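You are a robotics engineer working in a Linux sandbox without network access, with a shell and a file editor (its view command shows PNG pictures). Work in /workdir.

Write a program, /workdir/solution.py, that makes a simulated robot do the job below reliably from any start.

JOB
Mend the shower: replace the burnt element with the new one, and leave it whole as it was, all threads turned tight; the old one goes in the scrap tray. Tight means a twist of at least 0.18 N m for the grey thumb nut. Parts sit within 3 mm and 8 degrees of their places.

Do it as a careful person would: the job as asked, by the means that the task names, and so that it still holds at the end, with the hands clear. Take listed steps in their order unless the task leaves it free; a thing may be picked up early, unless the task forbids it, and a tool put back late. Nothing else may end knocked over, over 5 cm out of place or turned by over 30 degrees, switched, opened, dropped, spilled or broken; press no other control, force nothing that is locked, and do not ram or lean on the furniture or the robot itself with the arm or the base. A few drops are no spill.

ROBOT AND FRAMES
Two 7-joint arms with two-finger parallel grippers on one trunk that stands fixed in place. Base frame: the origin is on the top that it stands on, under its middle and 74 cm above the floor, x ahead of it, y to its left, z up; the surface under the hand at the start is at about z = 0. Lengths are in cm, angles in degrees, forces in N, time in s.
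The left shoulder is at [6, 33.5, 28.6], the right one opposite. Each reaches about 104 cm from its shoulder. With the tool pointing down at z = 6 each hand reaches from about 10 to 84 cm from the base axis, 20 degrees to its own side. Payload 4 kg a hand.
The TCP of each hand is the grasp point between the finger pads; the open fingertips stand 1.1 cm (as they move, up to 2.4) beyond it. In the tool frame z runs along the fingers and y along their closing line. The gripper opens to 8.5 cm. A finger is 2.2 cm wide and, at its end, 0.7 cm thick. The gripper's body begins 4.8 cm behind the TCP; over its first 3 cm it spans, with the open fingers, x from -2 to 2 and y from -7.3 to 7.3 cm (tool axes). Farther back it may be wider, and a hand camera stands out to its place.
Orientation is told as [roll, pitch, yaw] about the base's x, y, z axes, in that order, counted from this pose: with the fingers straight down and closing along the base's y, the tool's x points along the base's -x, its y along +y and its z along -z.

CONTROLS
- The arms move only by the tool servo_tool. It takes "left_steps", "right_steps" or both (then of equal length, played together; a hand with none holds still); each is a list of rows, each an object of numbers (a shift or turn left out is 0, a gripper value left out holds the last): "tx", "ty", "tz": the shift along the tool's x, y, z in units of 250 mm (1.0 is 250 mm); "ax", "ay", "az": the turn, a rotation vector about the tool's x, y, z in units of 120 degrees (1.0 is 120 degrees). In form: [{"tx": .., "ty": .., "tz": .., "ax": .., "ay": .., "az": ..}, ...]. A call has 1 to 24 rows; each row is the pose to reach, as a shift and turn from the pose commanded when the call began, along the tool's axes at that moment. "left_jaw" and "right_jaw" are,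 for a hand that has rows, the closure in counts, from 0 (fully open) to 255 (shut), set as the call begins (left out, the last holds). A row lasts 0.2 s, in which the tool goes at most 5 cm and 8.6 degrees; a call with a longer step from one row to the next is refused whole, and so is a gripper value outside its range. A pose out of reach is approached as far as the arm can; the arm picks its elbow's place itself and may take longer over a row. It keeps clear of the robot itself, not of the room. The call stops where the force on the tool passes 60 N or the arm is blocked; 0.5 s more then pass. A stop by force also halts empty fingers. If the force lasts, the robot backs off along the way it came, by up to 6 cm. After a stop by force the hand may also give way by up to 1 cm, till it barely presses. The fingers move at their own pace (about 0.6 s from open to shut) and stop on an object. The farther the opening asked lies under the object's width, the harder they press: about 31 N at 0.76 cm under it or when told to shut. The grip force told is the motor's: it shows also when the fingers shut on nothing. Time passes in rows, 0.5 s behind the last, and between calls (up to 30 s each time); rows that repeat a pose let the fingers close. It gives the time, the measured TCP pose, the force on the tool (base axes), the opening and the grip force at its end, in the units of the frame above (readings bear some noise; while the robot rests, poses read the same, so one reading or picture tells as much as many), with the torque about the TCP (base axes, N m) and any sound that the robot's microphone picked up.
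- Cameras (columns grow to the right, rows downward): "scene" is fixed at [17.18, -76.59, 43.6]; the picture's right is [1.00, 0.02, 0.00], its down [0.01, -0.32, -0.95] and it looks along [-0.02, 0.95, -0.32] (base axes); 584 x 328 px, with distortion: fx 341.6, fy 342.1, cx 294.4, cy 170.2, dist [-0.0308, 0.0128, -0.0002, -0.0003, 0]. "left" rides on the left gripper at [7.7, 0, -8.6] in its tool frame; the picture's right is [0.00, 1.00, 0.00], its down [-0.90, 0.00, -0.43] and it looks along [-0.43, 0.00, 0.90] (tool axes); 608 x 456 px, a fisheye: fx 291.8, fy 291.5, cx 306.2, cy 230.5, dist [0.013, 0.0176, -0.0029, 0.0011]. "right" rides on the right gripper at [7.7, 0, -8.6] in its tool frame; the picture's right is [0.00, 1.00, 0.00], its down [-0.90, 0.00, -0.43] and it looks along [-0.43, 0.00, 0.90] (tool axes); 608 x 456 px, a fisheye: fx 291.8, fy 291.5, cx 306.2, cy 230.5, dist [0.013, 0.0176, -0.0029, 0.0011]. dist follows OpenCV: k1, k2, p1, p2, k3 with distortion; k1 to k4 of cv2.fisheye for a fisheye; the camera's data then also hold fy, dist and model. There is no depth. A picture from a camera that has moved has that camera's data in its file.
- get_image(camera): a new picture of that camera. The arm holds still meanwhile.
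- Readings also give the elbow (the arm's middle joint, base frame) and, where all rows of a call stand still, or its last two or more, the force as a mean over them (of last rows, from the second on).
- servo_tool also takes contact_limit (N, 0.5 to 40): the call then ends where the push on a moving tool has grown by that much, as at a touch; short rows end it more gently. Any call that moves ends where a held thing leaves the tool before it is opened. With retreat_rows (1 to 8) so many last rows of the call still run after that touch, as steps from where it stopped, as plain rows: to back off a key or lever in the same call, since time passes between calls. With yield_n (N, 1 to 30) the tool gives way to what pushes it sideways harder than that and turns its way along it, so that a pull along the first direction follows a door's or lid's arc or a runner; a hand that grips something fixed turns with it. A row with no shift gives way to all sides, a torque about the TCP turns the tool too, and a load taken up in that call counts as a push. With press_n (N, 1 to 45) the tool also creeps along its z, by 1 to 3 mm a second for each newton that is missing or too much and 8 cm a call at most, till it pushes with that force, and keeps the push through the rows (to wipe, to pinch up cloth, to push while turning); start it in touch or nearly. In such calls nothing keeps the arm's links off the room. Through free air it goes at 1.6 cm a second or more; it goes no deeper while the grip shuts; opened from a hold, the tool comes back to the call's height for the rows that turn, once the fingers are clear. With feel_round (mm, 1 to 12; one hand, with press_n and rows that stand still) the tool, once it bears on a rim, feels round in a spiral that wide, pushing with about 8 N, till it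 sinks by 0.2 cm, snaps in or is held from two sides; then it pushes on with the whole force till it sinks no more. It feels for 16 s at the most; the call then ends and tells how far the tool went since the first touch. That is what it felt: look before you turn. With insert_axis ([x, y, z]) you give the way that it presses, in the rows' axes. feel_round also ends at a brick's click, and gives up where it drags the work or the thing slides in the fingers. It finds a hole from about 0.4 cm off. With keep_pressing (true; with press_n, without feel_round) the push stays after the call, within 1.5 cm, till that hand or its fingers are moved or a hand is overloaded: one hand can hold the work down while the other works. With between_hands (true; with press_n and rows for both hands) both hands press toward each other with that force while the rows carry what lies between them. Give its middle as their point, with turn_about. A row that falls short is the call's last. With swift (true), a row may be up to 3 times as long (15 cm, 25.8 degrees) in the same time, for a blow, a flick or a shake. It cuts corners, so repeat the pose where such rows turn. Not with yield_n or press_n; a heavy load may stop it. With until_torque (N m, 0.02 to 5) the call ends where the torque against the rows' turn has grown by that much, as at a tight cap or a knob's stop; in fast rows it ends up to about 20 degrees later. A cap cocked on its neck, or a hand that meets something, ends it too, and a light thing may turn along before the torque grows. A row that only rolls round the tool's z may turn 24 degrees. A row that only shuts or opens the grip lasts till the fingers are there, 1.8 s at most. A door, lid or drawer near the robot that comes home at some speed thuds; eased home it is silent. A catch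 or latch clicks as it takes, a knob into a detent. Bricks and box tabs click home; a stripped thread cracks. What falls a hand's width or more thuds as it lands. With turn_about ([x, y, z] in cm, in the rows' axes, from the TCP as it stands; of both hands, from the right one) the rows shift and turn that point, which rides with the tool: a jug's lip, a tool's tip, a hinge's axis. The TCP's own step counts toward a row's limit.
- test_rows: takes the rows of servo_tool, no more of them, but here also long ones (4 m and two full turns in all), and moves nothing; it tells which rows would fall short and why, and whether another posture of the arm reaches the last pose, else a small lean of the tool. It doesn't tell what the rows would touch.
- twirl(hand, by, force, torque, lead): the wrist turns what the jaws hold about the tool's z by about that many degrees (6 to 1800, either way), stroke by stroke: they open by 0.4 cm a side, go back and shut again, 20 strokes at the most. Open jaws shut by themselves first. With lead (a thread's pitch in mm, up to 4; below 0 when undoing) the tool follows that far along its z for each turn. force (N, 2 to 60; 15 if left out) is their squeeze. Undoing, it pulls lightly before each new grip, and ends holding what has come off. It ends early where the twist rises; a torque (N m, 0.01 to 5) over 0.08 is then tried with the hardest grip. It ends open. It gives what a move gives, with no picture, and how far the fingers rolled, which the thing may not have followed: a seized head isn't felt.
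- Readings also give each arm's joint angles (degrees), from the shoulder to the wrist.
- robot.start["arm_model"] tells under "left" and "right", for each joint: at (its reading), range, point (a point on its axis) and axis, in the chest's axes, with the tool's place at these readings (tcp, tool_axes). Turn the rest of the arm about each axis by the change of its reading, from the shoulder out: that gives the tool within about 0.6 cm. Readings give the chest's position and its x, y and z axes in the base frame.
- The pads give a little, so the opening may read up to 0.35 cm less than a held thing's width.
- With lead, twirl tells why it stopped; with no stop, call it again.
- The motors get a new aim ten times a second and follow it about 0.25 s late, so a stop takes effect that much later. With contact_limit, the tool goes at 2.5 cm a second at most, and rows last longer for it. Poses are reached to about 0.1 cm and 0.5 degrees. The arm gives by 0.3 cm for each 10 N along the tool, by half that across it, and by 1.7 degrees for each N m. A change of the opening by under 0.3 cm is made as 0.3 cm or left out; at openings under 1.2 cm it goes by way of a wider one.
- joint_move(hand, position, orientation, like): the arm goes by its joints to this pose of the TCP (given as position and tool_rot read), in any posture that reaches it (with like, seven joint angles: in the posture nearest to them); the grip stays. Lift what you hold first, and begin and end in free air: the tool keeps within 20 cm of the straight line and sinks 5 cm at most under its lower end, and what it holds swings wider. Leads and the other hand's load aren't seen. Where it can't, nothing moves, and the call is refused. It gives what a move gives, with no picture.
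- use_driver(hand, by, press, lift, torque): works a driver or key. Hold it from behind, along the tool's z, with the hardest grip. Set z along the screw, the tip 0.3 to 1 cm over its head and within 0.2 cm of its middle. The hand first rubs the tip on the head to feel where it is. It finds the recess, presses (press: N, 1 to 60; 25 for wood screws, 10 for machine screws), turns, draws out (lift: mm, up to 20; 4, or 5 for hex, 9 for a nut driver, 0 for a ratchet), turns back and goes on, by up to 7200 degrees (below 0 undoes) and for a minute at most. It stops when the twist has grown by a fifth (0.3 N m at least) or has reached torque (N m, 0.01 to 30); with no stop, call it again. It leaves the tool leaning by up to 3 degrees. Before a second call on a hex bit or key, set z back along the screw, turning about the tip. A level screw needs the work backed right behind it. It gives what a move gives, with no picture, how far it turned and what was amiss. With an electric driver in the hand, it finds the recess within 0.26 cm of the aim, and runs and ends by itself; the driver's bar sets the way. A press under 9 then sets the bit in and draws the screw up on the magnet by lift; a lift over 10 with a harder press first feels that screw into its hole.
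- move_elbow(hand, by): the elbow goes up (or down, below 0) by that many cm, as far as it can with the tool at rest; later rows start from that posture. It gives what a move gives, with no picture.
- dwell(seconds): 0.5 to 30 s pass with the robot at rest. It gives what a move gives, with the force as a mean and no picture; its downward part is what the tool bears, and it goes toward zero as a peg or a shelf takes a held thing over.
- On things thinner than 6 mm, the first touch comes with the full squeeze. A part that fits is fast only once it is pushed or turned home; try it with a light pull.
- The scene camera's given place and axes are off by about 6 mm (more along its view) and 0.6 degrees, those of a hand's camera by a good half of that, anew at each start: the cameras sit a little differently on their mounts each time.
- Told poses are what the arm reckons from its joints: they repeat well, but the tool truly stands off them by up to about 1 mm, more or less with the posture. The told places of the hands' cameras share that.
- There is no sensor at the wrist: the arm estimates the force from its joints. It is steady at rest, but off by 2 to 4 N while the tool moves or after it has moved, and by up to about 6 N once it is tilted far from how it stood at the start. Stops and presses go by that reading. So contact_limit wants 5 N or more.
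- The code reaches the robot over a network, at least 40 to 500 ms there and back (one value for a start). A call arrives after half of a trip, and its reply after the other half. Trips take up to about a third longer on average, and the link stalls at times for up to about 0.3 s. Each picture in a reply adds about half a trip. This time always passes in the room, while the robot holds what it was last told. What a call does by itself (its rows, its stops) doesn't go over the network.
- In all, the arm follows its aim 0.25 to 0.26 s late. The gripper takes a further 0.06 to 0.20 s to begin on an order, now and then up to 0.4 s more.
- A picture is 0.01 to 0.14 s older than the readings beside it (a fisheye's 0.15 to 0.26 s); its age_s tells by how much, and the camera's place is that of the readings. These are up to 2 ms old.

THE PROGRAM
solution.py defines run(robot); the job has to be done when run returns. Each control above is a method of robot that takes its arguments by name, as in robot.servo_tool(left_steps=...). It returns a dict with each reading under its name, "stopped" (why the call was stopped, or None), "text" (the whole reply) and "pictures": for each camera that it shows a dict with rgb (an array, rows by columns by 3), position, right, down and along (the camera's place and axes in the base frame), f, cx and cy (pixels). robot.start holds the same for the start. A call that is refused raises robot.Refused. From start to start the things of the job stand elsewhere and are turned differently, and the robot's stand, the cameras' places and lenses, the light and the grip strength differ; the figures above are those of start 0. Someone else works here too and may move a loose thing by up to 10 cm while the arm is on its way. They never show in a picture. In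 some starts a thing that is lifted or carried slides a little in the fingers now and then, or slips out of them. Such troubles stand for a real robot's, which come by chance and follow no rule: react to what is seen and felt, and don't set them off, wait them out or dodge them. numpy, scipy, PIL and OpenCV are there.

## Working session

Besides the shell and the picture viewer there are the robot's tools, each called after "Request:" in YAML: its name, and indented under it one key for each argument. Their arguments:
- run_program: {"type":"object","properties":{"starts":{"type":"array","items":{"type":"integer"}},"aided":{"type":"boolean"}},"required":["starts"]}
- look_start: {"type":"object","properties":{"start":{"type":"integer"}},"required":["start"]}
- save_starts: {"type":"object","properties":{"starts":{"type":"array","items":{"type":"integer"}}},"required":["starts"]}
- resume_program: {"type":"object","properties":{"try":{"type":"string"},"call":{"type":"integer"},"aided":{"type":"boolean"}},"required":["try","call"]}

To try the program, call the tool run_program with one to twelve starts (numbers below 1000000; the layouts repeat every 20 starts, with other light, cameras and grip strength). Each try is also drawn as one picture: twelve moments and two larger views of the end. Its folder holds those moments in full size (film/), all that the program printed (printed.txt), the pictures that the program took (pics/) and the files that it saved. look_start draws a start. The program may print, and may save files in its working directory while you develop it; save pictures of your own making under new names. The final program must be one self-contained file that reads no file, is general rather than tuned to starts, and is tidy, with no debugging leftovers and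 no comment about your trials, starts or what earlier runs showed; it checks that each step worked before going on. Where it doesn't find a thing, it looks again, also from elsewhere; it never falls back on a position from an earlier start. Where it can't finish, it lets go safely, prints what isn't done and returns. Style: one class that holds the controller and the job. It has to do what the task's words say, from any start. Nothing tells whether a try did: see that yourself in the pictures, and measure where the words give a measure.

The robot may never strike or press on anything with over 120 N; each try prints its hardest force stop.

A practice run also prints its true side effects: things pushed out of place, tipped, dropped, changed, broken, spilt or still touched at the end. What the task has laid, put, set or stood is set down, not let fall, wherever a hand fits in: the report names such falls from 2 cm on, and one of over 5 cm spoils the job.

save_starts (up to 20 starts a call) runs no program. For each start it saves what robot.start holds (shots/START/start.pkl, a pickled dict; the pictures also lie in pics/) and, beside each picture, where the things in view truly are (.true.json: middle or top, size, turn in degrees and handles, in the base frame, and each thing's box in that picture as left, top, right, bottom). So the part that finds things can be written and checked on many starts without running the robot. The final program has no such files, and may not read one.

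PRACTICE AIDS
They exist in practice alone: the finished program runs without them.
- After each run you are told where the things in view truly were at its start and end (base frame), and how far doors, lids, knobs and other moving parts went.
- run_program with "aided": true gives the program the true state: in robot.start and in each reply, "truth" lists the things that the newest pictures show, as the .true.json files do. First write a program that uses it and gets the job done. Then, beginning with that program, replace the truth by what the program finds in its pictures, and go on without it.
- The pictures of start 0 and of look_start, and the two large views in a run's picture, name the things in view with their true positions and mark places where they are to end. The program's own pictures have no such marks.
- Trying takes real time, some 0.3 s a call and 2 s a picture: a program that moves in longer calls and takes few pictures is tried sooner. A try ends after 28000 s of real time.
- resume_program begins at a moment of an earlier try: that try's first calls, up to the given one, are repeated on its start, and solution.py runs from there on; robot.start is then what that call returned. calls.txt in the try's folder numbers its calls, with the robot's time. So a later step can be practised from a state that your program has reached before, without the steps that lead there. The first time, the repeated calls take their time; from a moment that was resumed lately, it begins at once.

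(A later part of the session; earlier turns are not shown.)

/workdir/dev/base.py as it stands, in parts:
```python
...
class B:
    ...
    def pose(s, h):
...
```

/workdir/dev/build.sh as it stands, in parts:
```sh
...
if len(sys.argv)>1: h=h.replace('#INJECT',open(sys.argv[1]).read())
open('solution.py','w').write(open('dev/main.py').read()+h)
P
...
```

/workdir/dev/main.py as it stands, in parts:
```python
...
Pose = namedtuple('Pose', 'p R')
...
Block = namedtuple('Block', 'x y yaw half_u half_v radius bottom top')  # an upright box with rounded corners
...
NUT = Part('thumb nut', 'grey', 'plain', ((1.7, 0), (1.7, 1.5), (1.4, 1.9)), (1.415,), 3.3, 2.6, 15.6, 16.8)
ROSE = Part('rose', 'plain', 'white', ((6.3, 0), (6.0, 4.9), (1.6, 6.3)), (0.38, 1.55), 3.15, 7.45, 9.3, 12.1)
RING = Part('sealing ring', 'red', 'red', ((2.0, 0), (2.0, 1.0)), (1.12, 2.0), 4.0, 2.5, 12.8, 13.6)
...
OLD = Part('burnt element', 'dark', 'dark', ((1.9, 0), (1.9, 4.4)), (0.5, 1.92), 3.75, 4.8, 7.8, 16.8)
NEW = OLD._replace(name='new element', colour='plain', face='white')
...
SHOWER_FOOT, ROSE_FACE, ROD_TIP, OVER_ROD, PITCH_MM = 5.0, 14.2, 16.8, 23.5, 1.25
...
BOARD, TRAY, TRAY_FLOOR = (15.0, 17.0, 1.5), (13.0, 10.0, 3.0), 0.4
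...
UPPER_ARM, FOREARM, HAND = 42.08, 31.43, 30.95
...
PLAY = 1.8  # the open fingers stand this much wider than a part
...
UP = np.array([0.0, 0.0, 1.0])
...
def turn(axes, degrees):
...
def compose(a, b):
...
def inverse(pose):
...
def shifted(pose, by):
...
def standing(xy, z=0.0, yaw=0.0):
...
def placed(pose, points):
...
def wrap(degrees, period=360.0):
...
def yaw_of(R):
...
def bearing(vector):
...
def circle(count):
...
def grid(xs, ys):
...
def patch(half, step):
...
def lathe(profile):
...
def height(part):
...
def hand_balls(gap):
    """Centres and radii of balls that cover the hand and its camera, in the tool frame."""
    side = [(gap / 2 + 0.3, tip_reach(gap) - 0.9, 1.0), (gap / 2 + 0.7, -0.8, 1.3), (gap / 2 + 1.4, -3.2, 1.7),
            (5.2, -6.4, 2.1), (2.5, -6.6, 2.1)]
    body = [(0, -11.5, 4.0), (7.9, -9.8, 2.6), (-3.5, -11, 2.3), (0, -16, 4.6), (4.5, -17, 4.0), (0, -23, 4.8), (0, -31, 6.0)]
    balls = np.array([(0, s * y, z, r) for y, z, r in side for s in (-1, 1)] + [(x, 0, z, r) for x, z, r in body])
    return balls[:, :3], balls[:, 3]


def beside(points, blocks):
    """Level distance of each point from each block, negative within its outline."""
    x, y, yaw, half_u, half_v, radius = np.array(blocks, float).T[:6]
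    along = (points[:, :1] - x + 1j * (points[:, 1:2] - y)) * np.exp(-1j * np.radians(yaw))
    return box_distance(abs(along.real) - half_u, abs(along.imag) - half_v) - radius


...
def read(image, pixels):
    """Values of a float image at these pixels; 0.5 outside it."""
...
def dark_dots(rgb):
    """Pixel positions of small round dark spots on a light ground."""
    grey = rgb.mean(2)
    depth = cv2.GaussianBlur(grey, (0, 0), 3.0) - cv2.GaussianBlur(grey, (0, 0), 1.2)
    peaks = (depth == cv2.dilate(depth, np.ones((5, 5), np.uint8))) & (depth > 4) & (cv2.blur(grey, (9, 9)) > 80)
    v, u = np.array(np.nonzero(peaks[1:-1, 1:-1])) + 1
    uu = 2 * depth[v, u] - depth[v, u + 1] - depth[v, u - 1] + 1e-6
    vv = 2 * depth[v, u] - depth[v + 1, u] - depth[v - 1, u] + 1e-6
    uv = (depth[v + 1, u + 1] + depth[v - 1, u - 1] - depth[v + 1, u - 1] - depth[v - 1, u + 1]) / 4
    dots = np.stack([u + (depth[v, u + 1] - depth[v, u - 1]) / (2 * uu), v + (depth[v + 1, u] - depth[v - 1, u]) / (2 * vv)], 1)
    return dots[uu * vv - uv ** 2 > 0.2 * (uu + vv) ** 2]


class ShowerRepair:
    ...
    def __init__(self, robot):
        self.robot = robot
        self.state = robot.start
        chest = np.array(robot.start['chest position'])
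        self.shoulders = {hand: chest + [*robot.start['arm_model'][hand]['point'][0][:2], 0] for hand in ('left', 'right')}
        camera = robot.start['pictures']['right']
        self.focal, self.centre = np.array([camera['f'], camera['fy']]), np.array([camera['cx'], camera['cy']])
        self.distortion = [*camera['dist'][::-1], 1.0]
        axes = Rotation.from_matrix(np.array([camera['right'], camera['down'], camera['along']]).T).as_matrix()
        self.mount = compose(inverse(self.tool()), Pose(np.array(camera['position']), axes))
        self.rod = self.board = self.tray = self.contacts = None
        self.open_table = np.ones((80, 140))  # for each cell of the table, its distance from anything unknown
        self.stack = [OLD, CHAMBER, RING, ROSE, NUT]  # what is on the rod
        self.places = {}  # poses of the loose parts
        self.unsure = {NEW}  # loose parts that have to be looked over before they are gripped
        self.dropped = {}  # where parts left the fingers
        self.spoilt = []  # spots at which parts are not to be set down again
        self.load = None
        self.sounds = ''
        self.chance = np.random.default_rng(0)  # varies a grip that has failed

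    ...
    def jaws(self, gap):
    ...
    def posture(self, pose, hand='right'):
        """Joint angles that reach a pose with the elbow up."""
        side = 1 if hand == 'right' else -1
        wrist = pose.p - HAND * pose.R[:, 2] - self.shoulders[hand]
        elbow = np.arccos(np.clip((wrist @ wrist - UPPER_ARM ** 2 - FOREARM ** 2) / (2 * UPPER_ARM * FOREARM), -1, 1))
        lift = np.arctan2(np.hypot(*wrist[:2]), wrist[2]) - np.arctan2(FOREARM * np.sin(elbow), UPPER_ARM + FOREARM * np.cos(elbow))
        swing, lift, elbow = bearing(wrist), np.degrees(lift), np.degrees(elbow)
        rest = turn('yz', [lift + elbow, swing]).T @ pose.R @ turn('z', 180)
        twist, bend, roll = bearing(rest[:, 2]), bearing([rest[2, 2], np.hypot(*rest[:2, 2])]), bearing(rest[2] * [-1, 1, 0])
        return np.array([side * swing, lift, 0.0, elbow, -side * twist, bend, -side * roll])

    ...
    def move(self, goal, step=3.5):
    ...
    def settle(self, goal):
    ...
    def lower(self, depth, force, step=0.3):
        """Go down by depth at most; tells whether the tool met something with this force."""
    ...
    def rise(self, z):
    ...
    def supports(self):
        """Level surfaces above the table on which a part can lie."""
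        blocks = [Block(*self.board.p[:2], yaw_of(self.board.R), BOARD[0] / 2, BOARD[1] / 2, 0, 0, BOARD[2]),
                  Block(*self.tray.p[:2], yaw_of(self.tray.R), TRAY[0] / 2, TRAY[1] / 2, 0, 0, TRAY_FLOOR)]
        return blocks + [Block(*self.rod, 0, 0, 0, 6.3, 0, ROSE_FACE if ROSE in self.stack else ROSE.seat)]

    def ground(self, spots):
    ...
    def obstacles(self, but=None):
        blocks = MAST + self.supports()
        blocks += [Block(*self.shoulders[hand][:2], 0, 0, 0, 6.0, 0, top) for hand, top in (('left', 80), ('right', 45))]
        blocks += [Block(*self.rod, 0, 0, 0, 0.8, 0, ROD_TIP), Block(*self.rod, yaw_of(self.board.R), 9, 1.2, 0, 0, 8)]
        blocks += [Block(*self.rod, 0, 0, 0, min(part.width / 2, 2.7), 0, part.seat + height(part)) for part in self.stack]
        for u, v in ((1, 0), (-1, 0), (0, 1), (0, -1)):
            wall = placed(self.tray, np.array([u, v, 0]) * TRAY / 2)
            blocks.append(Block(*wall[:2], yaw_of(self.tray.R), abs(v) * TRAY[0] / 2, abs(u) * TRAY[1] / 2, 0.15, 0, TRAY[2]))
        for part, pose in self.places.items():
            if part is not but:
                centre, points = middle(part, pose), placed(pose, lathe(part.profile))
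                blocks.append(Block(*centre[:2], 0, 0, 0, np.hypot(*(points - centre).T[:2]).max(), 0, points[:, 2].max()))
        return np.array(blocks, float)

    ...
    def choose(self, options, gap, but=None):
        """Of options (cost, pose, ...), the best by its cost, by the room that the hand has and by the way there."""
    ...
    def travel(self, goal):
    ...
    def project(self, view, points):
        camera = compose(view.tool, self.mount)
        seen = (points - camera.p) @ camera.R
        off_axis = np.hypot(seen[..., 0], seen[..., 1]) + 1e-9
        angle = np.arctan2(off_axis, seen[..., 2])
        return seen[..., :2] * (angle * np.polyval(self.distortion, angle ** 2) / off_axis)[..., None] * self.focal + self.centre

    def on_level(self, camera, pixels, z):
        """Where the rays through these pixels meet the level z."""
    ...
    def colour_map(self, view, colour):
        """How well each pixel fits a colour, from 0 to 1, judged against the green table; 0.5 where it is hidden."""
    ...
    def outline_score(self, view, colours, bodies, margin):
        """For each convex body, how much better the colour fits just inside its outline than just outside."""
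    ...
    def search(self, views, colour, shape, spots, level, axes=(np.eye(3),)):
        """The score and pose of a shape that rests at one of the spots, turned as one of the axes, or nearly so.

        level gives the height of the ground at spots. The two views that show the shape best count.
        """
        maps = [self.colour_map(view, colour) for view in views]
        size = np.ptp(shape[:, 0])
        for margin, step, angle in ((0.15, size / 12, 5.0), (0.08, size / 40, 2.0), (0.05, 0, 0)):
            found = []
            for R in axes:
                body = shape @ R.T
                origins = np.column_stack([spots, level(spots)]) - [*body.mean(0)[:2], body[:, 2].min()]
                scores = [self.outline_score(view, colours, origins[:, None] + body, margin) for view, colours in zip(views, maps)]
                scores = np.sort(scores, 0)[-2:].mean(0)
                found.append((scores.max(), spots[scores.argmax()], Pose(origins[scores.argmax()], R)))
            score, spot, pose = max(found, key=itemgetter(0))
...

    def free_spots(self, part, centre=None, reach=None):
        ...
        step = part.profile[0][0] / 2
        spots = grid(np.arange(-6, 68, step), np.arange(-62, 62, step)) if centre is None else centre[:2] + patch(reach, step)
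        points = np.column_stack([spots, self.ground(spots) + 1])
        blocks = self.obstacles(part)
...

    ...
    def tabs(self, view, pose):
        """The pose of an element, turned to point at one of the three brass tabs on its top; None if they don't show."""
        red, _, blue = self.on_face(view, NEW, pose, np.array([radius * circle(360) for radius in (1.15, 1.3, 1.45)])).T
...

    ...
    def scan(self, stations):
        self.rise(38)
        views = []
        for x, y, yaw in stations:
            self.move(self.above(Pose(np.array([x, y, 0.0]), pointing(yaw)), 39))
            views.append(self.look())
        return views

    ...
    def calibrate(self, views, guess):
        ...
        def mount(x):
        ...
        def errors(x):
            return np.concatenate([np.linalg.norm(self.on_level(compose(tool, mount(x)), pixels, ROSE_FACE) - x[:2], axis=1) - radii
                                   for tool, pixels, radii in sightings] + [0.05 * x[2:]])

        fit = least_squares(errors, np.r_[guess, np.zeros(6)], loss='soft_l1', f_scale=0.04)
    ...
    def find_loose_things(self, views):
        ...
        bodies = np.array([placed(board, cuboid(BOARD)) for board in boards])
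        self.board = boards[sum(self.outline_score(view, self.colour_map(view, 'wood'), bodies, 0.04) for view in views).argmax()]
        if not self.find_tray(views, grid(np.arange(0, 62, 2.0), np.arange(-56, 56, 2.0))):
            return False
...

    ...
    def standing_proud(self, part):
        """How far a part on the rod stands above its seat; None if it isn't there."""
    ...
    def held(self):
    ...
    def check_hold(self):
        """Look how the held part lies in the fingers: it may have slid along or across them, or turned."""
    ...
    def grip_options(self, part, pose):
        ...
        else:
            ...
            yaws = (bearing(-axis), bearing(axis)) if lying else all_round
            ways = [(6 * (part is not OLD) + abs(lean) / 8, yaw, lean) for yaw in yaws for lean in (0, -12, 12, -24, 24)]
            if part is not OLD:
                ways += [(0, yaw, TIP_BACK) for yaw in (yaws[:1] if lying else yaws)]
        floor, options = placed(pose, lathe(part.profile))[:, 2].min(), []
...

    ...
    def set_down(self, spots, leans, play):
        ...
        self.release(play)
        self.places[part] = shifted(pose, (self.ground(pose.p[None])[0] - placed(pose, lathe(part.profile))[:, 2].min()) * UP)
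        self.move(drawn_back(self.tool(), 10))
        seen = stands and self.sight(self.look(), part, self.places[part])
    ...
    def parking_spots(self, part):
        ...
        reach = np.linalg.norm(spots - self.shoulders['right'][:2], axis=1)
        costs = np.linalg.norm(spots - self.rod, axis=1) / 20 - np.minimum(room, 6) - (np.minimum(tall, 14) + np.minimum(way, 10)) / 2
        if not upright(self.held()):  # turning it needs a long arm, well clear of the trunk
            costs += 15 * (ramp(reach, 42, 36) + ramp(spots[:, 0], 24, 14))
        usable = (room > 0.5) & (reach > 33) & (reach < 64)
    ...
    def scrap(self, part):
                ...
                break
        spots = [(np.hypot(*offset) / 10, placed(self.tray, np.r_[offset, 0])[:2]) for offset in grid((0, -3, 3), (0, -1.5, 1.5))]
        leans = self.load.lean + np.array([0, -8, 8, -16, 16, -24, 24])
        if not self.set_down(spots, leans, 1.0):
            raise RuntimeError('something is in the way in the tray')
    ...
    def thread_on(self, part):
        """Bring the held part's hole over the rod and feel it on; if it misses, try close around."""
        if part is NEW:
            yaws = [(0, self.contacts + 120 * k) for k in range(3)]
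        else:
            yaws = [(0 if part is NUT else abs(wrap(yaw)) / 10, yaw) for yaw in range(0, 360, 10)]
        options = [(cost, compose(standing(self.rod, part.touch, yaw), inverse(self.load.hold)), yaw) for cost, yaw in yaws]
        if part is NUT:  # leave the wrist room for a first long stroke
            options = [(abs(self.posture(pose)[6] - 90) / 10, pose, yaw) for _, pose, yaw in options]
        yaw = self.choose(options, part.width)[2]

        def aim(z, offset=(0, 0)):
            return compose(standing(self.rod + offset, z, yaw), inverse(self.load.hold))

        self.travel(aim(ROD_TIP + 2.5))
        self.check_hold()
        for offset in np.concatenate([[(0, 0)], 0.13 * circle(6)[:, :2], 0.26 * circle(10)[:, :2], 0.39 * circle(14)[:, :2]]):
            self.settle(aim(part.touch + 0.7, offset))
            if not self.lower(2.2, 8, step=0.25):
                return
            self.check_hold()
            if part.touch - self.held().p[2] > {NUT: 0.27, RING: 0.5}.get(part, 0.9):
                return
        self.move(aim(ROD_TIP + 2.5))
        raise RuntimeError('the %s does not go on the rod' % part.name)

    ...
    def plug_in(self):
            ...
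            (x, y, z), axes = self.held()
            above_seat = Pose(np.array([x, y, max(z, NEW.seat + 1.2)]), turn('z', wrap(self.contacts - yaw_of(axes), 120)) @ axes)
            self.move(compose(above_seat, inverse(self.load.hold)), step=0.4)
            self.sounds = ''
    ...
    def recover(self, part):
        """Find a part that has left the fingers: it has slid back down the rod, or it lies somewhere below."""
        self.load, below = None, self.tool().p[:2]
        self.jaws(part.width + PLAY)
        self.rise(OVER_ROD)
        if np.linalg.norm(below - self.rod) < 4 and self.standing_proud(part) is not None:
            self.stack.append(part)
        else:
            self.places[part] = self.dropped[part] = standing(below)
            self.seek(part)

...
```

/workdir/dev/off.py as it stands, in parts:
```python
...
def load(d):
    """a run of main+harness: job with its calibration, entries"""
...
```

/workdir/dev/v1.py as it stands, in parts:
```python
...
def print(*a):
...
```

```bash
cd /workdir && cp dev/main.py dev/main_v3d.py && python3 - <<'P'
s=open('dev/main.py').read()
def rep(a,b):
    global s
    assert s.count(a)==1,(s.count(a),a)
    s=s.replace(a,b)
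rep("""    body = [(0, -11.5, 4.0), (7.9, -9.8, 2.6), (-3.5, -11, 2.3), (0, -16, 4.6), (4.5, -17, 4.0), (0, -23, 4.8), (0, -31, 6.0)]
""","""    body = [(0, -11.5, 4.0), (7.9, -9.8, 2.6), (-3.5, -11, 2.3), (0, -16, 4.6), (4.5, -17, 4.0), (0, -23, 4.8),
            (0, -31, 6.0)]
""")
rep("""    dots = np.stack([u + (depth[v, u + 1] - depth[v, u - 1]) / (2 * uu), v + (depth[v + 1, u] - depth[v - 1, u]) / (2 * vv)], 1)
""","""    dots = np.stack([u + (depth[v, u + 1] - depth[v, u - 1]) / (2 * uu),
                     v + (depth[v + 1, u] - depth[v - 1, u]) / (2 * vv)], 1)
""")
rep("""        chest = np.array(robot.start['chest position'])
        self.shoulders = {hand: chest + [*robot.start['arm_model'][hand]['point'][0][:2], 0] for hand in ('left', 'right')}
""","""        chest, arms = np.array(robot.start['chest position']), robot.start['arm_model']
        self.shoulders = {hand: chest + [*arms[hand]['point'][0][:2], 0] for hand in ('left', 'right')}
""")
rep("""        lift = np.arctan2(np.hypot(*wrist[:2]), wrist[2]) - np.arctan2(FOREARM * np.sin(elbow), UPPER_ARM + FOREARM * np.cos(elbow))
""","""        lift = np.arctan2(np.hypot(*wrist[:2]), wrist[2])
        lift -= np.arctan2(FOREARM * np.sin(elbow), UPPER_ARM + FOREARM * np.cos(elbow))
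""")
rep("""        twist, bend, roll = bearing(rest[:, 2]), bearing([rest[2, 2], np.hypot(*rest[:2, 2])]), bearing(rest[2] * [-1, 1, 0])
""","""        twist, roll = bearing(rest[:, 2]), bearing(rest[2] * [-1, 1, 0])
        bend = bearing([rest[2, 2], np.hypot(*rest[:2, 2])])
""")
rep("""        blocks += [Block(*self.shoulders[hand][:2], 0, 0, 0, 6.0, 0, top) for hand, top in (('left', 80), ('right', 45))]
        blocks += [Block(*self.rod, 0, 0, 0, 0.8, 0, ROD_TIP), Block(*self.rod, yaw_of(self.board.R), 9, 1.2, 0, 0, 8)]
        blocks += [Block(*self.rod, 0, 0, 0, min(part.width / 2, 2.7), 0, part.seat + height(part)) for part in self.stack]
""","""        blocks += [post(self.shoulders['left'], 6.0, 80), post(self.shoulders['right'], 6.0, 45)]
        blocks += [post(self.rod, 0.8, ROD_TIP), Block(*self.rod, yaw_of(self.board.R), 9, 1.2, 0, 0, 8)]
        blocks += [post(self.rod, min(part.width / 2, 2.7), part.seat + height(part)) for part in self.stack]
""")
rep("""            wall = placed(self.tray, np.array([u, v, 0]) * TRAY / 2)
            blocks.append(Block(*wall[:2], yaw_of(self.tray.R), abs(v) * TRAY[0] / 2, abs(u) * TRAY[1] / 2, 0.15, 0, TRAY[2]))
""","""            wall, yaw = placed(self.tray, np.array([u, v, 0]) * TRAY / 2), yaw_of(self.tray.R)
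            blocks.append(Block(*wall[:2], yaw, abs(v) * TRAY[0] / 2, abs(u) * TRAY[1] / 2, 0.15, 0, TRAY[2]))
""")
rep("""                blocks.append(Block(*centre[:2], 0, 0, 0, np.hypot(*(points - centre).T[:2]).max(), 0, points[:, 2].max()))
""","""                blocks.append(post(centre, np.hypot(*(points - centre).T[:2]).max(), points[:, 2].max()))
""")
rep("""        return blocks + [Block(*self.rod, 0, 0, 0, 6.3, 0, ROSE_FACE if ROSE in self.stack else ROSE.seat)]
""","""        return blocks + [post(self.rod, 6.3, ROSE_FACE if ROSE in self.stack else ROSE.seat)]
""")
rep('''def beside(points, blocks):
''','''def post(centre, radius, top):
    return Block(*centre[:2], 0, 0, 0, radius, 0, top)


def beside(points, blocks):
''')
rep("""        return seen[..., :2] * (angle * np.polyval(self.distortion, angle ** 2) / off_axis)[..., None] * self.focal + self.centre
""","""        scale = angle * np.polyval(self.distortion, angle ** 2) / off_axis
        return seen[..., :2] * scale[..., None] * self.focal + self.centre
""")
rep("""                scores = [self.outline_score(view, colours, origins[:, None] + body, margin) for view, colours in zip(views, maps)]
""","""                bodies = origins[:, None] + body
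                scores = [self.outline_score(view, colours, bodies, margin) for view, colours in zip(views, maps)]
""")
rep("""        spots = grid(np.arange(-6, 68, step), np.arange(-62, 62, step)) if centre is None else centre[:2] + patch(reach, step)
""","""        if centre is None:
            spots = grid(np.arange(-6, 68, step), np.arange(-62, 62, step))
        else:
            spots = centre[:2] + patch(reach, step)
""")
rep('''"""The pose of an element, turned to point at one of the three brass tabs on its top; None if they don't show."""''',
'''"""An element's pose, turned to point at one of the three brass tabs on its top; None if they don't show."""''')
rep("""            return np.concatenate([np.linalg.norm(self.on_level(compose(tool, mount(x)), pixels, ROSE_FACE) - x[:2], axis=1) - radii
                                   for tool, pixels, radii in sightings] + [0.05 * x[2:]])
""","""            misfits = [np.linalg.norm(self.on_level(compose(tool, mount(x)), pixels, ROSE_FACE) - x[:2], axis=1) - radii
                       for tool, pixels, radii in sightings]
            return np.concatenate(misfits + [0.05 * x[2:]])
""")
rep("""        self.board = boards[sum(self.outline_score(view, self.colour_map(view, 'wood'), bodies, 0.04) for view in views).argmax()]
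""","""        scores = sum(self.outline_score(view, self.colour_map(view, 'wood'), bodies, 0.04) for view in views)
        self.board = boards[scores.argmax()]
""")
rep("""        views = []
        for side in (-80, 0, 80):
            options = []
            for roll, lean, ahead, aside, back in product(range(-150, 151, 10), (0, 20, -20), (0, 6), (0, -7, 7), (14, 19, 24, 30)):
""","""        views, stances = [], list(product(range(-150, 151, 10), (0, 20, -20), (0, 6), (0, -7, 7), (14, 19, 24, 30)))
        for side in (-80, 0, 80):
            options = []
            for roll, lean, ahead, aside, back in stances:
""")
rep("""            ways = [(6 * (part is not OLD) + abs(lean) / 8, yaw, lean) for yaw in yaws for lean in (0, -12, 12, -24, 24)]
""","""            ways = [(6 * (part is not OLD) + abs(lean) / 8, yaw, lean)
                    for yaw in yaws for lean in (0, -12, 12, -24, 24)]
""")
rep("""        self.places[part] = shifted(pose, (self.ground(pose.p[None])[0] - placed(pose, lathe(part.profile))[:, 2].min()) * UP)
""","""        lowest = placed(pose, lathe(part.profile))[:, 2].min()
        self.places[part] = shifted(pose, (self.ground(pose.p[None])[0] - lowest) * UP)
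""")
rep("""        costs = np.linalg.norm(spots - self.rod, axis=1) / 20 - np.minimum(room, 6) - (np.minimum(tall, 14) + np.minimum(way, 10)) / 2
""","""        costs = np.linalg.norm(spots - self.rod, axis=1) / 20
        costs -= np.minimum(room, 6) + (np.minimum(tall, 14) + np.minimum(way, 10)) / 2
""")
rep("""        spots = [(np.hypot(*offset) / 10, placed(self.tray, np.r_[offset, 0])[:2]) for offset in grid((0, -3, 3), (0, -1.5, 1.5))]
""","""        spots = [(np.hypot(*offset) / 10, placed(self.tray, np.r_[offset, 0])[:2])
                 for offset in grid((0, -3, 3), (0, -1.5, 1.5))]
""")
rep("""        if part is NEW:
            yaws = [(0, self.contacts + 120 * k) for k in range(3)]
        else:
            yaws = [(0 if part is NUT else abs(wrap(yaw)) / 10, yaw) for yaw in range(0, 360, 10)]
        options = [(cost, compose(standing(self.rod, part.touch, yaw), inverse(self.load.hold)), yaw) for cost, yaw in yaws]
        if part is NUT:  # leave the wrist room for a first long stroke
            options = [(abs(self.posture(pose)[6] - 90) / 10, pose, yaw) for _, pose, yaw in options]
        yaw = self.choose(options, part.width)[2]

        def aim(z, offset=(0, 0)):
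            return compose(standing(self.rod + offset, z, yaw), inverse(self.load.hold))

        self.travel(aim(ROD_TIP + 2.5))
        self.check_hold()
        for offset in np.concatenate([[(0, 0)], 0.13 * circle(6)[:, :2], 0.26 * circle(10)[:, :2], 0.39 * circle(14)[:, :2]]):
            self.settle(aim(part.touch + 0.7, offset))
            if not self.lower(2.2, 8, step=0.25):
                return
            self.check_hold()
            if part.touch - self.held().p[2] > {NUT: 0.27, RING: 0.5}.get(part, 0.9):
                return
        self.move(aim(ROD_TIP + 2.5))
""","""        def aim(z, yaw, offset=(0, 0)):
            return compose(standing(self.rod + offset, z, yaw), inverse(self.load.hold))

        if part is NEW:
            yaws = [(0, self.contacts + 120 * k) for k in range(3)]
        elif part is NUT:  # leave the wrist room for a first long stroke
            yaws = [(abs(self.posture(aim(part.touch, yaw))[6] - 90) / 10, yaw) for yaw in range(0, 360, 10)]
        else:  # turned as it was
            yaws = [(abs(wrap(yaw)) / 10, yaw) for yaw in range(0, 360, 10)]
        yaw = self.choose([(cost, aim(part.touch, yaw), yaw) for cost, yaw in yaws], part.width)[2]
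        self.travel(aim(ROD_TIP + 2.5, yaw))
        self.check_hold()
        for offset in np.concatenate([np.zeros((1, 3)), 0.13 * circle(6), 0.26 * circle(10), 0.39 * circle(14)]):
            self.settle(aim(part.touch + 0.7, yaw, offset[:2]))
            if not self.lower(2.2, 8, step=0.25):
                return
            self.check_hold()
            if part.touch - self.held().p[2] > {NUT: 0.27, RING: 0.5}.get(part, 0.9):
                return
        self.move(aim(ROD_TIP + 2.5, yaw))
""")
rep("""            above_seat = Pose(np.array([x, y, max(z, NEW.seat + 1.2)]), turn('z', wrap(self.contacts - yaw_of(axes), 120)) @ axes)
""","""            aligned = turn('z', wrap(self.contacts - yaw_of(axes), 120)) @ axes
            above_seat = Pose(np.array([x, y, max(z, NEW.seat + 1.2)]), aligned)
""")
rep("""        self.load, below = None, self.tool().p[:2]
        self.jaws(part.width + PLAY)
        self.rise(OVER_ROD)
        if np.linalg.norm(below - self.rod) < 4 and self.standing_proud(part) is not None:
            self.stack.append(part)
        else:
            self.places[part] = self.dropped[part] = standing(below)
""","""        below, self.load = standing(self.tool().p, 0, yaw_of(self.held().R) if self.load else 0), None
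        self.jaws(part.width + PLAY)
        self.rise(OVER_ROD)
        if np.linalg.norm(below.p[:2] - self.rod) < 4 and self.standing_proud(part) is not None:
            self.stack.append(part)
        else:
            self.places[part] = self.dropped[part] = below
""")
open('dev/main.py','w').write(s)
P
awk 'length>120{print FNR": "$0}' dev/main.py; python3 - <<'P'
import ast,re
src=open('/workdir/dev/main.py').read()
t=ast.parse(src)
names=[n.name for n in ast.walk(t) if isinstance(n,ast.FunctionDef)]
names+=[a.asname or a.name for n in ast.walk(t) if isinstance(n,(ast.Import,ast.ImportFrom)) for a in n.names]
names+=[x.id for n in t.body if isinstance(n,ast.Assign) for tt in n.targets for x in ast.walk(tt) if isinstance(x,ast.Name)]
print([n for n in names if len(re.findall(r'\b%s\b'%n,src))<2])
P
grep -n '#' dev/main.py | cut -c1-150
```

```text
['__init__']
18:View = namedtuple('View', 'tool rgb clear')  # clear: the pixels that the hand and its load don't cover
19:Load = namedtuple('Load', 'part hold lean')  # hold: the part's pose in the tool frame
20:Block = namedtuple('Block', 'x y yaw half_u half_v radius bottom top')  # an upright box with rounded corners
22:# Every part is round, with its origin in the middle of its foot. colour, face: its colour as a whole and on top;
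23:# profile: (radius, height) from foot to top; circles: radii of the edges on top; width: where it is gripped;
24:# grip: the TCP's height above its foot; seat, touch: its foot's height when fitted, and when it misses the rod.
33:SHOWER = ((4.5, 0), (6.3, 3.5), (6.0, 9.2))  # profile of the closed shower, from SHOWER_FOOT up
35:JET_RINGS = np.array([2.277, 3.143, 4.008, 4.874])  # the rose's jets lie on these circles
37:UNKNOWN_HEIGHT = 30.0  # taken for whatever else stands on the table
41:PLAY = 1.8  # the open fingers stand this much wider than a part
42:TIP_BACK, TIP_OVER = -30, 45  # a part gripped at the one lean and let go at the other settles a quarter turn on
43:STATIONS = (((24, -2, 0), (32, -30, 180), (28, 18, 210)), ((42, 4, 200), (42, -24, 150), (22, 30, 260)))  # x, y, yaw
204:        self.open_table = np.ones((80, 140))  # for each cell of the table, its distance from anything unknown
205:        self.stack = [OLD, CHAMBER, RING, ROSE, NUT]  # what is on the rod
206:        self.places = {}  # poses of the loose parts
207:        self.unsure = {NEW}  # loose parts that have to be looked over before they are gripped
208:        self.dropped = {}  # where parts left the fingers
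209:        self.spoilt = []  # spots at which parts are not to be set down again
212:        self.chance = np.random.default_rng(0)  # varies a grip that has failed
214:    # The arm
356:    # The room
444:    # The camera
486:        red, blue = np.moveaxis((tint - usual) / -usual.mean() - 1, 2, 0)  # -1 on the table, 0 on anything white
579:    # Finding things
728:        if part is not CHAMBER and lying.R[:, 2] @ last.R[:, 2] < 0:  # both ends look alike from above
760:    # Handling
922:        if not upright(self.held()):  # turning it needs a long arm, well clear of the trunk
941:        if lean != TIP_OVER and not upright(self.places[part]):  # if it can't be turned here, try elsewhere
963:    # Work on the rod
980:        if part is CHAMBER and RING in self.stack:  # it rides on the chamber
1004:        elif part is NUT:  # leave the wrist room for a first long stroke
1006:        else:  # turned as it was
1116:    # The job
```

```bash
cd /workdir && cp dev/main.py solution.py && cp dev/main.py dev/main_v4.py && python3 -c "import solution"
```

```text
(no output)
```

Request:
run_program:
  starts: [124,125,126,127,128,129,130,131,132,133,134,135]

```text
start 124: the program ran to its end; ended at 919 s after 402 calls; force stops 0; side effects: none; picture: runs/028_start124/film.png
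truly, at the start (base frame, cm): shower rose middle [21.5, 0.0, 12.4], turned -90.0 degrees; new element middle [15.5, 24.9, 2.2], turned -33.0 degrees; grey thumb nut middle [21.5, 0.0, 16.5], turned -90.0 degrees; scrap top [10.5, -16.7, 0.4], turned -119.0 degrees; leaflet middle [50.1, -6.2, 13.3], turned -72.0 degrees; scrap tray middle [10.5, -16.7, 1.5], turned -119.0 degrees
truly, at the end (base frame, cm): shower rose middle [21.5, 0.0, 12.4], turned -96.0 degrees; new element middle [21.5, 0.0, 10.0], turned 29.0 degrees; grey thumb nut middle [21.5, 0.0, 16.5], turned 65.0 degrees; burnt element middle [10.6, -17.5, 2.6], turned -65.0 degrees; scrap top [10.5, -16.7, 0.4], turned -119.0 degrees; leaflet middle [50.1, -6.2, 13.3], turned -72.0 degrees; scrap tray middle [10.5, -16.7, 1.5], turned -119.0 degrees
The shower is mended.

start 125: the program ran to its end; ended at 811 s after 374 calls; force stops 0; side effects: none; picture: runs/028_start125/film.png
truly, at the start (base frame, cm): shower rose middle [26.5, 0.0, 12.4], turned -90.0 degrees; new element middle [25.9, 17.7, 2.2], turned -24.0 degrees; grey thumb nut middle [26.5, 0.0, 16.5], turned -90.0 degrees; scrap top [30.1, -22.6, 0.4], turned -95.0 degrees; scrap tray middle [30.1, -22.6, 1.5], turned -95.0 degrees; leaflet middle [57.9, -2.6, 13.3], turned -71.0 degrees
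truly, at the end (base frame, cm): shower rose middle [26.5, 0.0, 12.4], turned -90.0 degrees; new element middle [26.5, 0.0, 10.0], turned -92.0 degrees; grey thumb nut middle [26.5, 0.0, 16.5], turned 101.0 degrees; burnt element middle [29.6, -22.7, 2.6], turned -134.0 degrees; scrap top [30.1, -22.6, 0.4], turned -95.0 degrees; leaflet middle [57.9, -2.6, 13.3], turned -71.0 degrees; scrap tray middle [30.1, -22.6, 1.5], turned -95.0 degrees
The shower is mended.

start 126: the program ran to its end; ended at 861 s after 375 calls; force stops 0; side effects: none; picture: runs/028_start126/film.png
truly, at the start (base frame, cm): shower rose middle [26.5, -5.0, 12.4], turned -90.0 degrees; new element middle [31.1, 9.9, 2.2], turned -66.0 degrees; grey thumb nut middle [26.5, -5.0, 16.5], turned -90.0 degrees; scrap top [21.7, -26.8, 0.4], turned -103.0 degrees; leaflet middle [54.2, 4.1, 13.3], turned -111.0 degrees
truly, at the end (base frame, cm): shower rose middle [26.5, -5.0, 12.4], turned -90.0 degrees; new element middle [26.5, -5.0, 10.0], turned -90.0 degrees; grey thumb nut middle [26.5, -5.0, 16.5], turned 81.0 degrees; burnt element middle [20.5, -27.0, 2.6], turned -129.0 degrees; scrap top [21.7, -26.8, 0.4], turned -103.0 degrees; leaflet middle [54.2, 4.1, 13.3], turned -111.0 degrees; scrap tray middle [21.7, -26.8, 1.5], turned -103.0 degrees
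The shower is mended.

start 127: the program ran to its end; ended at 815 s after 376 calls; force stops 0; side effects: none; picture: runs/028_start127/film.png
truly, at the start (base frame, cm): shower rose middle [21.5, 0.0, 12.4], turned -90.0 degrees; new element middle [9.2, -1.5, 2.2], turned -154.0 degrees; grey thumb nut middle [21.5, 0.0, 16.5], turned -90.0 degrees; scrap top [9.7, -13.7, 0.4], turned -76.0 degrees; leaflet middle [56.0, 2.5, 13.3], turned -103.0 degrees
truly, at the end (base frame, cm): shower rose middle [21.5, 0.0, 12.4], turned -90.0 degrees; new element middle [21.5, 0.0, 10.0], turned -90.0 degrees; grey thumb nut middle [21.5, 0.0, 16.5], turned 63.0 degrees; burnt element middle [10.0, -13.5, 2.6], turned -140.0 degrees; scrap top [9.7, -13.7, 0.4], turned -76.0 degrees; scrap tray middle [9.7, -13.7, 1.5], turned -76.0 degrees; leaflet middle [56.0, 2.5, 13.3], turned -103.0 degrees
The shower is mended.

start 128: the program ran to its end; ended at 802 s after 374 calls; force stops 0; side effects: none; picture: runs/028_start128/film.png
truly, at the start (base frame, cm): shower rose middle [21.5, 5.0, 12.4], turned -90.0 degrees; new element middle [6.1, 15.3, 2.2], turned 99.0 degrees; grey thumb nut middle [21.5, 5.0, 16.5], turned -90.0 degrees; scrap top [11.0, -14.1, 0.4], turned -60.0 degrees; leaflet middle [50.6, 1.5, 13.3], turned -110.0 degrees
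truly, at the end (base frame, cm): shower rose middle [21.5, 5.0, 12.4], turned -90.0 degrees; new element middle [21.5, 5.0, 10.0], turned 30.0 degrees; grey thumb nut middle [21.5, 5.0, 16.5], turned 67.0 degrees; burnt element middle [10.1, -14.9, 2.6], turned -110.0 degrees; scrap top [11.0, -14.1, 0.4], turned -60.0 degrees; leaflet middle [50.6, 1.5, 13.3], turned -110.0 degrees; scrap tray middle [11.0, -14.1, 1.5], turned -60.0 degrees
The shower is mended.

start 129: the program ran to its end; ended at 831 s after 365 calls; force stops 0; side effects: none; picture: runs/028_start129/film.png
truly, at the start (base frame, cm): shower rose middle [21.5, 5.0, 12.4], turned -90.0 degrees; new element middle [10.5, 17.6, 2.2], turned 43.0 degrees; grey thumb nut middle [21.5, 5.0, 16.5], turned -90.0 degrees; scrap top [26.8, -15.6, 0.4], turned -69.0 degrees; leaflet middle [48.2, -5.7, 13.3], turned -98.0 degrees; scrap tray middle [26.8, -15.6, 1.5], turned -69.0 degrees
truly, at the end (base frame, cm): shower rose middle [21.5, 5.0, 12.4], turned -95.0 degrees; new element middle [21.5, 5.0, 10.0], turned -90.0 degrees; grey thumb nut middle [21.5, 5.0, 16.5], turned 70.0 degrees; burnt element middle [26.7, -15.7, 2.6], turned -113.0 degrees; scrap top [26.8, -15.6, 0.4], turned -69.0 degrees; leaflet middle [48.2, -5.7, 13.3], turned -98.0 degrees; scrap tray middle [26.8, -15.6, 1.5], turned -69.0 degrees
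The shower is mended.

start 130: the program ran to its end; ended at 819 s after 373 calls; force stops 0; side effects: none; picture: runs/028_start130/film.png
truly, at the start (base frame, cm): shower rose middle [21.5, 0.0, 12.4], turned -90.0 degrees; new element middle [23.5, 16.3, 2.2], turned 127.0 degrees; grey thumb nut middle [21.5, 0.0, 16.5], turned -90.0 degrees; scrap top [23.6, -19.9, 0.4], turned -93.0 degrees; leaflet middle [55.8, -9.1, 13.3], turned -100.0 degrees; scrap tray middle [23.6, -19.9, 1.5], turned -93.0 degrees
truly, at the end (base frame, cm): shower rose middle [21.5, 0.0, 12.4], turned -95.0 degrees; new element middle [21.5, 0.0, 10.0], turned 151.0 degrees; grey thumb nut middle [21.5, 0.0, 16.5], turned 67.0 degrees; burnt element middle [23.1, -20.2, 2.6], turned -145.0 degrees; scrap top [23.6, -19.9, 0.4], turned -93.0 degrees; scrap tray middle [23.6, -19.9, 1.5], turned -93.0 degrees; leaflet middle [55.8, -9.1, 13.3], turned -100.0 degrees
The shower is mended.

start 131: the program ran to its end; ended at 825 s after 377 calls; force stops 0; side effects: none; picture: runs/028_start131/film.png
truly, at the start (base frame, cm): shower rose middle [16.5, -10.0, 12.4], turned -90.0 degrees; new element middle [22.8, 7.2, 2.2], turned -132.0 degrees; grey thumb nut middle [16.5, -10.0, 16.5], turned -90.0 degrees; scrap top [19.9, -32.1, 0.4], turned -100.0 degrees; leaflet middle [50.7, -14.2, 13.3], turned -85.0 degrees
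truly, at the end (base frame, cm): shower rose middle [16.5, -10.1, 12.4], turned -90.0 degrees; new element middle [16.5, -10.0, 10.0], turned -91.0 degrees; grey thumb nut middle [16.5, -10.0, 16.5], turned 68.0 degrees; burnt element middle [18.6, -31.7, 2.6], turned -168.0 degrees; scrap top [19.9, -32.1, 0.4], turned -100.0 degrees; scrap tray middle [19.9, -32.1, 1.5], turned -100.0 degrees; leaflet middle [50.7, -14.2, 13.3], turned -85.0 degrees
The shower is mended.

start 132: the program ran to its end; ended at 833 s after 375 calls; force stops 0; side effects: none; picture: runs/028_start132/film.png
truly, at the start (base frame, cm): shower rose middle [21.5, 5.0, 12.4], turned -90.0 degrees; new element middle [6.4, 18.8, 2.2], turned 118.0 degrees; grey thumb nut middle [21.5, 5.0, 16.5], turned -90.0 degrees; scrap top [16.2, -19.1, 0.4], turned -103.0 degrees; leaflet middle [49.7, 2.6, 13.3], turned -107.0 degrees; scrap tray middle [16.2, -19.1, 1.5], turned -103.0 degrees
truly, at the end (base frame, cm): shower rose middle [21.5, 4.9, 12.4], turned -90.0 degrees; new element middle [21.5, 5.0, 10.0], turned 31.0 degrees; grey thumb nut middle [21.5, 5.0, 16.5], turned 70.0 degrees; burnt element middle [15.1, -20.2, 2.6], turned -128.0 degrees; scrap top [16.2, -19.1, 0.4], turned -103.0 degrees; leaflet middle [49.7, 2.6, 13.3], turned -107.0 degrees; scrap tray middle [16.2, -19.1, 1.5], turned -103.0 degrees
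The shower is mended.

start 133: the program ran to its end; ended at 884 s after 357 calls; force stops 0; side effects: none; picture: runs/028_start133/film.png
truly, at the start (base frame, cm): shower rose middle [26.5, 10.0, 12.4], turned -90.0 degrees; new element middle [14.0, 22.2, 2.2], turned 154.0 degrees; grey thumb nut middle [26.5, 10.0, 16.5], turned -90.0 degrees; scrap top [28.2, -14.7, 0.4], turned -113.0 degrees; leaflet middle [56.1, 6.6, 13.3], turned -97.0 degrees
truly, at the end (base frame, cm): shower rose middle [26.5, 10.0, 12.4], turned -90.0 degrees; new element middle [26.5, 10.0, 10.0], turned 149.0 degrees; grey thumb nut middle [26.5, 10.0, 16.5], turned 64.0 degrees; burnt element middle [28.0, -14.9, 2.6], turned -155.0 degrees; scrap top [28.2, -14.7, 0.4], turned -113.0 degrees; leaflet middle [56.1, 6.6, 13.3], turned -97.0 degrees; scrap tray middle [28.2, -14.7, 1.5], turned -113.0 degrees
The shower is mended.

start 134: the program ran to its end; ended at 805 s after 370 calls; force stops 0; side effects: none; picture: runs/028_start134/film.png
truly, at the start (base frame, cm): shower rose middle [26.5, -5.0, 12.4], turned -90.0 degrees; new element middle [30.7, 10.9, 2.2], turned -15.0 degrees; grey thumb nut middle [26.5, -5.0, 16.5], turned -90.0 degrees; scrap top [25.1, -31.3, 0.4], turned -126.0 degrees; leaflet middle [59.2, -4.8, 13.3], turned -93.0 degrees; scrap tray middle [25.1, -31.3, 1.5], turned -126.0 degrees
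truly, at the end (base frame, cm): shower rose middle [26.5, -5.0, 12.4], turned -90.0 degrees; new element middle [26.5, -5.0, 10.0], turned 32.0 degrees; grey thumb nut middle [26.5, -5.0, 16.5], turned 82.0 degrees; burnt element middle [24.3, -30.7, 2.6], turned -173.0 degrees; scrap top [25.1, -31.3, 0.4], turned -126.0 degrees; leaflet middle [59.2, -4.8, 13.3], turned -93.0 degrees; scrap tray middle [25.1, -31.3, 1.5], turned -126.0 degrees
The shower is mended.

start 135: the program ran to its end; ended at 1027 s after 414 calls; force stops 0; side effects: none; picture: runs/028_start135/film.png
truly, at the start (base frame, cm): shower rose middle [21.5, 0.0, 12.4], turned -90.0 degrees; new element middle [24.1, 17.2, 2.2], turned -165.0 degrees; grey thumb nut middle [21.5, 0.0, 16.5], turned -90.0 degrees; scrap top [19.7, -19.7, 0.4], turned -66.0 degrees; leaflet middle [48.6, -1.1, 13.3], turned -75.0 degrees; scrap tray middle [19.7, -19.7, 1.5], turned -66.0 degrees
truly, at the end (base frame, cm): shower rose middle [21.5, 0.0, 12.4], turned -90.0 degrees; new element middle [21.5, 0.0, 10.0], turned 150.0 degrees; grey thumb nut middle [21.5, 0.0, 16.5], turned 98.0 degrees; burnt element middle [18.8, -20.4, 2.6], turned -129.0 degrees; scrap top [19.7, -19.7, 0.4], turned -66.0 degrees; leaflet middle [48.6, -1.1, 13.3], turned -75.0 degrees; scrap tray middle [19.7, -19.7, 1.5], turned -66.0 degrees
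The shower is mended.
```

```bash
cd /workdir && for s in 112 114 115 117 122; do echo == $s; sed -n '/ screw_tight/,$p' runs/027_start$s/log.txt | cut -c1-330; done; ls runs/028_start125; tail -22 runs/028_start125/calls.txt | cut -c1-300
```

```text
== 112
 359  60  718.0   screw_tight
 360  60  756.1      ! twirl {'hand': 'right', 'by': 540, 'force': 20, 'lead': 1.25, 'torque': 0.2} -> None None (21.52,5.02,18.72) gap 4.89 F (-0.30,-2.40,0.30) J7 -83.70 
 363  60  801.0      ! twirl {'hand': 'right', 'by': 540, 'force': 20, 'lead': 1.25, 'torque': 0.2} -> None None (21.47,5.04,18.58) gap 4.89 F (0.80,-0.60,-1.40) J7 -83.50 
 366  60  845.8      ! twirl {'hand': 'right', 'by': 540, 'force': 20, 'lead': 1.25, 'torque': 0.2} -> None None (21.54,5.03,18.39) gap 4.89 F (0.20,-0.30,-0.40) J7 -84.50 
 369  60  890.3      ! twirl {'hand': 'right', 'by': 540, 'force': 20, 'lead': 1.25, 'torque': 0.2} -> None None (21.49,5.01,18.15) gap 4.89 F (-0.90,-3.30,0.00) J7 -83.50 
 372  60  909.4      ! twirl {'hand': 'right', 'by': 540, 'force': 20, 'lead': 1.25, 'torque': 0.2} -> the twist at the wrist rose to the torque asked for None (21.44,5.03,18.18) gap 4.89 F (0.50,-0.40,0.40) J7 68.50 
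 374  60  924.3      ! twirl {'hand': 'right', 'by': 120, 'force': 40, 'lead': 1.25, 'torque': 0.3} -> the twist at the wrist rose to the torque asked for None (21.46,5.02,18.20) gap 5.01 F (-0.30,-1.60,-0.70) J7 62.10 
 374  60  924.3   screw_tight => True 
 375  60  925.8   standing_proud thumb nut
 379  61  930.8   standing_proud => -0.00 
 379  61  930.8  fit => True 
 379  61  930.8  withdraw
 381  61  934.3  withdraw => None 
 381  61  934.3  end
== 114
 348  60  670.7   screw_tight
 349  60  710.4      ! twirl {'hand': 'right', 'by': 540, 'force': 20, 'lead': 1.25, 'torque': 0.2} -> None None (26.50,-4.98,18.73) gap 5.00 F (-2.10,0.20,-0.40) J7 -80.60 
 352  60  755.9      ! twirl {'hand': 'right', 'by': 540, 'force': 20, 'lead': 1.25, 'torque': 0.2} -> None None (26.48,-4.98,18.54) gap 4.91 F (-0.50,1.10,-1.90) J7 -81.60 
 355  60  802.3      ! twirl {'hand': 'right', 'by': 540, 'force': 20, 'lead': 1.25, 'torque': 0.2} -> None None (26.53,-5.02,18.32) gap 4.91 F (1.00,1.30,-0.60) J7 -81.90 
 358  60  847.8      ! twirl {'hand': 'right', 'by': 540, 'force': 20, 'lead': 1.25, 'torque': 0.2} -> None None (26.55,-5.00,18.15) gap 4.91 F (-2.80,-1.10,-1.10) J7 -81.10 
 361  60  866.8      ! twirl {'hand': 'right', 'by': 540, 'force': 20, 'lead': 1.25, 'torque': 0.2} -> the twist at the wrist rose to the torque asked for None (26.50,-4.97,18.24) gap 4.91 F (0.10,-0.50,-0.30) J7 78.40 
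 363  60  881.4      ! twirl {'hand': 'right', 'by': 120, 'force': 40, 'lead': 1.25, 'torque': 0.3} -> the twist at the wrist rose to the torque asked for None (26.47,-4.91,18.24) gap 5.00 F (-1.10,-2.00,-0.60) J7 70.80 
 363  60  881.4   screw_tight => True 
 364  60  882.8   standing_proud thumb nut
 368  61  887.3   standing_proud => -0.00 
 368  61  887.3  fit => True 
 368  61  887.3  withdraw
 370  61  890.8  withdraw => None 
 370  61  890.8  end
== 115
 404  66  695.1   screw_tight
 405  66  731.5      ! twirl {'hand': 'right', 'by': 540, 'force': 20, 'lead': 1.25, 'torque': 0.2} -> None None (21.50,0.01,18.89) gap 5.09 F (0.30,-0.20,-0.10) J7 -96.00 
 408  66  774.7      ! twirl {'hand': 'right', 'by': 540, 'force': 20, 'lead': 1.25, 'torque': 0.2} -> None None (21.48,0.02,18.83) gap 5.09 F (0.50,-1.50,-0.30) J7 -96.00 
 411  66  818.0      ! twirl {'hand': 'right', 'by': 540, 'force': 20, 'lead': 1.25, 'torque': 0.2} -> None None (21.47,-0.01,18.64) gap 5.09 F (0.00,-0.50,0.20) J7 -96.50 
 414  66  861.4      ! twirl {'hand': 'right', 'by': 540, 'force': 20, 'lead': 1.25, 'torque': 0.2} -> None None (21.51,-0.04,18.50) gap 5.09 F (0.20,-1.00,-0.90) J7 -96.10 
 417  66  880.0      ! twirl {'hand': 'right', 'by': 540, 'force': 20, 'lead': 1.25, 'torque': 0.2} -> the twist at the wrist rose to the torque asked for None (21.50,0.05,18.49) gap 5.09 F (1.00,-1.10,0.20) J7 56.90 
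 419  66  893.9      ! twirl {'hand': 'right', 'by': 120, 'force': 40, 'lead': 1.25, 'torque': 0.3} -> the twist at the wrist rose to the torque asked for None (21.48,-0.00,18.49) gap 4.99 F (0.20,-1.10,-0.80) J7 58.70 
 419  66  893.9   screw_tight => True 
 420  66  895.2   standing_proud thumb nut
 421  66  896.5      ! move_elbow {'hand': 'right', 'by': 25} -> None None (21.42,-0.03,23.49) gap 4.99 F (0.30,-1.80,-0.90) J7 67.70 
 425  67  901.0   standing_proud => 0.08 
 425  67  901.0  fit => True 
 425  67  901.0  withdraw
 427  67  904.1  withdraw => None 
 427  67  904.1  end
== 117
 384  65  670.5   screw_tight
 385  65  707.3      ! twirl {'hand': 'right', 'by': 540, 'force': 20, 'lead': 1.25, 'torque': 0.2} -> None None (26.57,9.94,18.80) gap 5.08 F (-0.10,-0.30,0.00) J7 -88.50 
 388  65  750.4      ! twirl {'hand': 'right', 'by': 540, 'force': 20, 'lead': 1.25, 'torque': 0.2} -> None None (26.45,10.01,18.66) gap 5.04 F (-0.20,1.10,-0.10) J7 -89.80 
 391  65  793.5      ! twirl {'hand': 'right', 'by': 540, 'force': 20, 'lead': 1.25, 'torque': 0.2} -> None None (26.47,9.96,18.49) gap 4.99 F (0.10,0.60,0.50) J7 -89.60 
 394  65  844.7      ! twirl {'hand': 'right', 'by': 540, 'force': 20, 'lead': 1.25, 'torque': 0.2} -> the twist at the wrist rose to the torque asked for None (26.54,9.98,18.39) gap 4.93 F (1.10,1.20,-0.60) J7 -36.40 
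 396  65  861.5      ! twirl {'hand': 'right', 'by': 120, 'force': 40, 'lead': 1.25, 'torque': 0.3} -> the twist at the wrist rose to the torque asked for None (26.51,10.01,18.41) gap 4.99 F (0.40,0.70,-0.10) J7 61.20 
 396  65  861.5   screw_tight => True 
 397  65  862.8   standing_proud thumb nut
 398  65  864.9      ! move_elbow {'hand': 'right', 'by': 25} -> None None (26.50,9.97,23.52) gap 4.99 F (-0.30,-0.70,-0.20) J7 80.10 
 402  66  869.2   standing_proud => 0.08 
 402  66  869.2  fit => True 
 402  66  869.2  withdraw
 404  66  872.4  withdraw => None 
 404  66  872.4  end
== 122
 376  57  782.7   screw_tight
 377  57  849.0      ! twirl {'hand': 'right', 'by': 540, 'force': 20, 'lead': 1.25, 'torque': 0.2} -> None None (21.47,5.01,18.73) gap 5.08 F (0.00,0.20,0.80) J7 -132.20 
 380  57  894.6      ! twirl {'hand': 'right', 'by': 540, 'force': 20, 'lead': 1.25, 'torque': 0.2} -> None None (21.44,4.98,18.62) gap 5.08 F (0.10,2.10,2.40) J7 -90.90 
 383  57  939.4      ! twirl {'hand': 'right', 'by': 540, 'force': 20, 'lead': 1.25, 'torque': 0.2} -> None None (21.45,4.96,18.40) gap 5.08 F (0.20,-1.60,1.50) J7 -91.40 
 386  57  984.1      ! twirl {'hand': 'right', 'by': 540, 'force': 20, 'lead': 1.25, 'torque': 0.2} -> None None (21.45,4.97,18.21) gap 5.08 F (0.70,-0.50,0.20) J7 -91.10 
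 389  57 1003.3      ! twirl {'hand': 'right', 'by': 540, 'force': 20, 'lead': 1.25, 'torque': 0.2} -> the twist at the wrist rose to the torque asked for None (21.45,4.99,18.21) gap 5.08 F (1.00,-0.80,1.40) J7 63.30 
 391  57 1017.6      ! twirl {'hand': 'right', 'by': 120, 'force': 40, 'lead': 1.25, 'torque': 0.3} -> the twist at the wrist rose to the torque asked for None (21.48,4.96,18.25) gap 4.99 F (0.60,-1.60,-0.20) J7 61.20 
 391  57 1017.6   screw_tight => True 
 392  57 1019.1   standing_proud thumb nut
 396  58 1024.3   standing_proud => -0.00 
 396  58 1024.3  fit => True 
 396  58 1024.3  withdraw
 398  58 1028.3  withdraw => None 
 398  58 1028.3  end
calls.txt
film
film.png
pics
printed.txt
solution.py
353 637.8 s twirl
354 641.0 s servo_tool
355 644.1 s servo_tool
356 682.0 s twirl
357 685.1 s servo_tool
358 688.3 s servo_tool
359 726.0 s twirl
360 729.2 s servo_tool
361 732.4 s servo_tool
362 770.1 s twirl
363 773.3 s servo_tool
364 776.5 s servo_tool
365 789.0 s twirl
366 790.4 s servo_tool
367 803.0 s twirl
368 804.1 s servo_tool
369 804.2 s test_rows
370 807.4 s servo_tool
371 808.5 s dwell
372 808.5 s get_image
373 809.6 s servo_tool
374 811.1 s servo_tool
```

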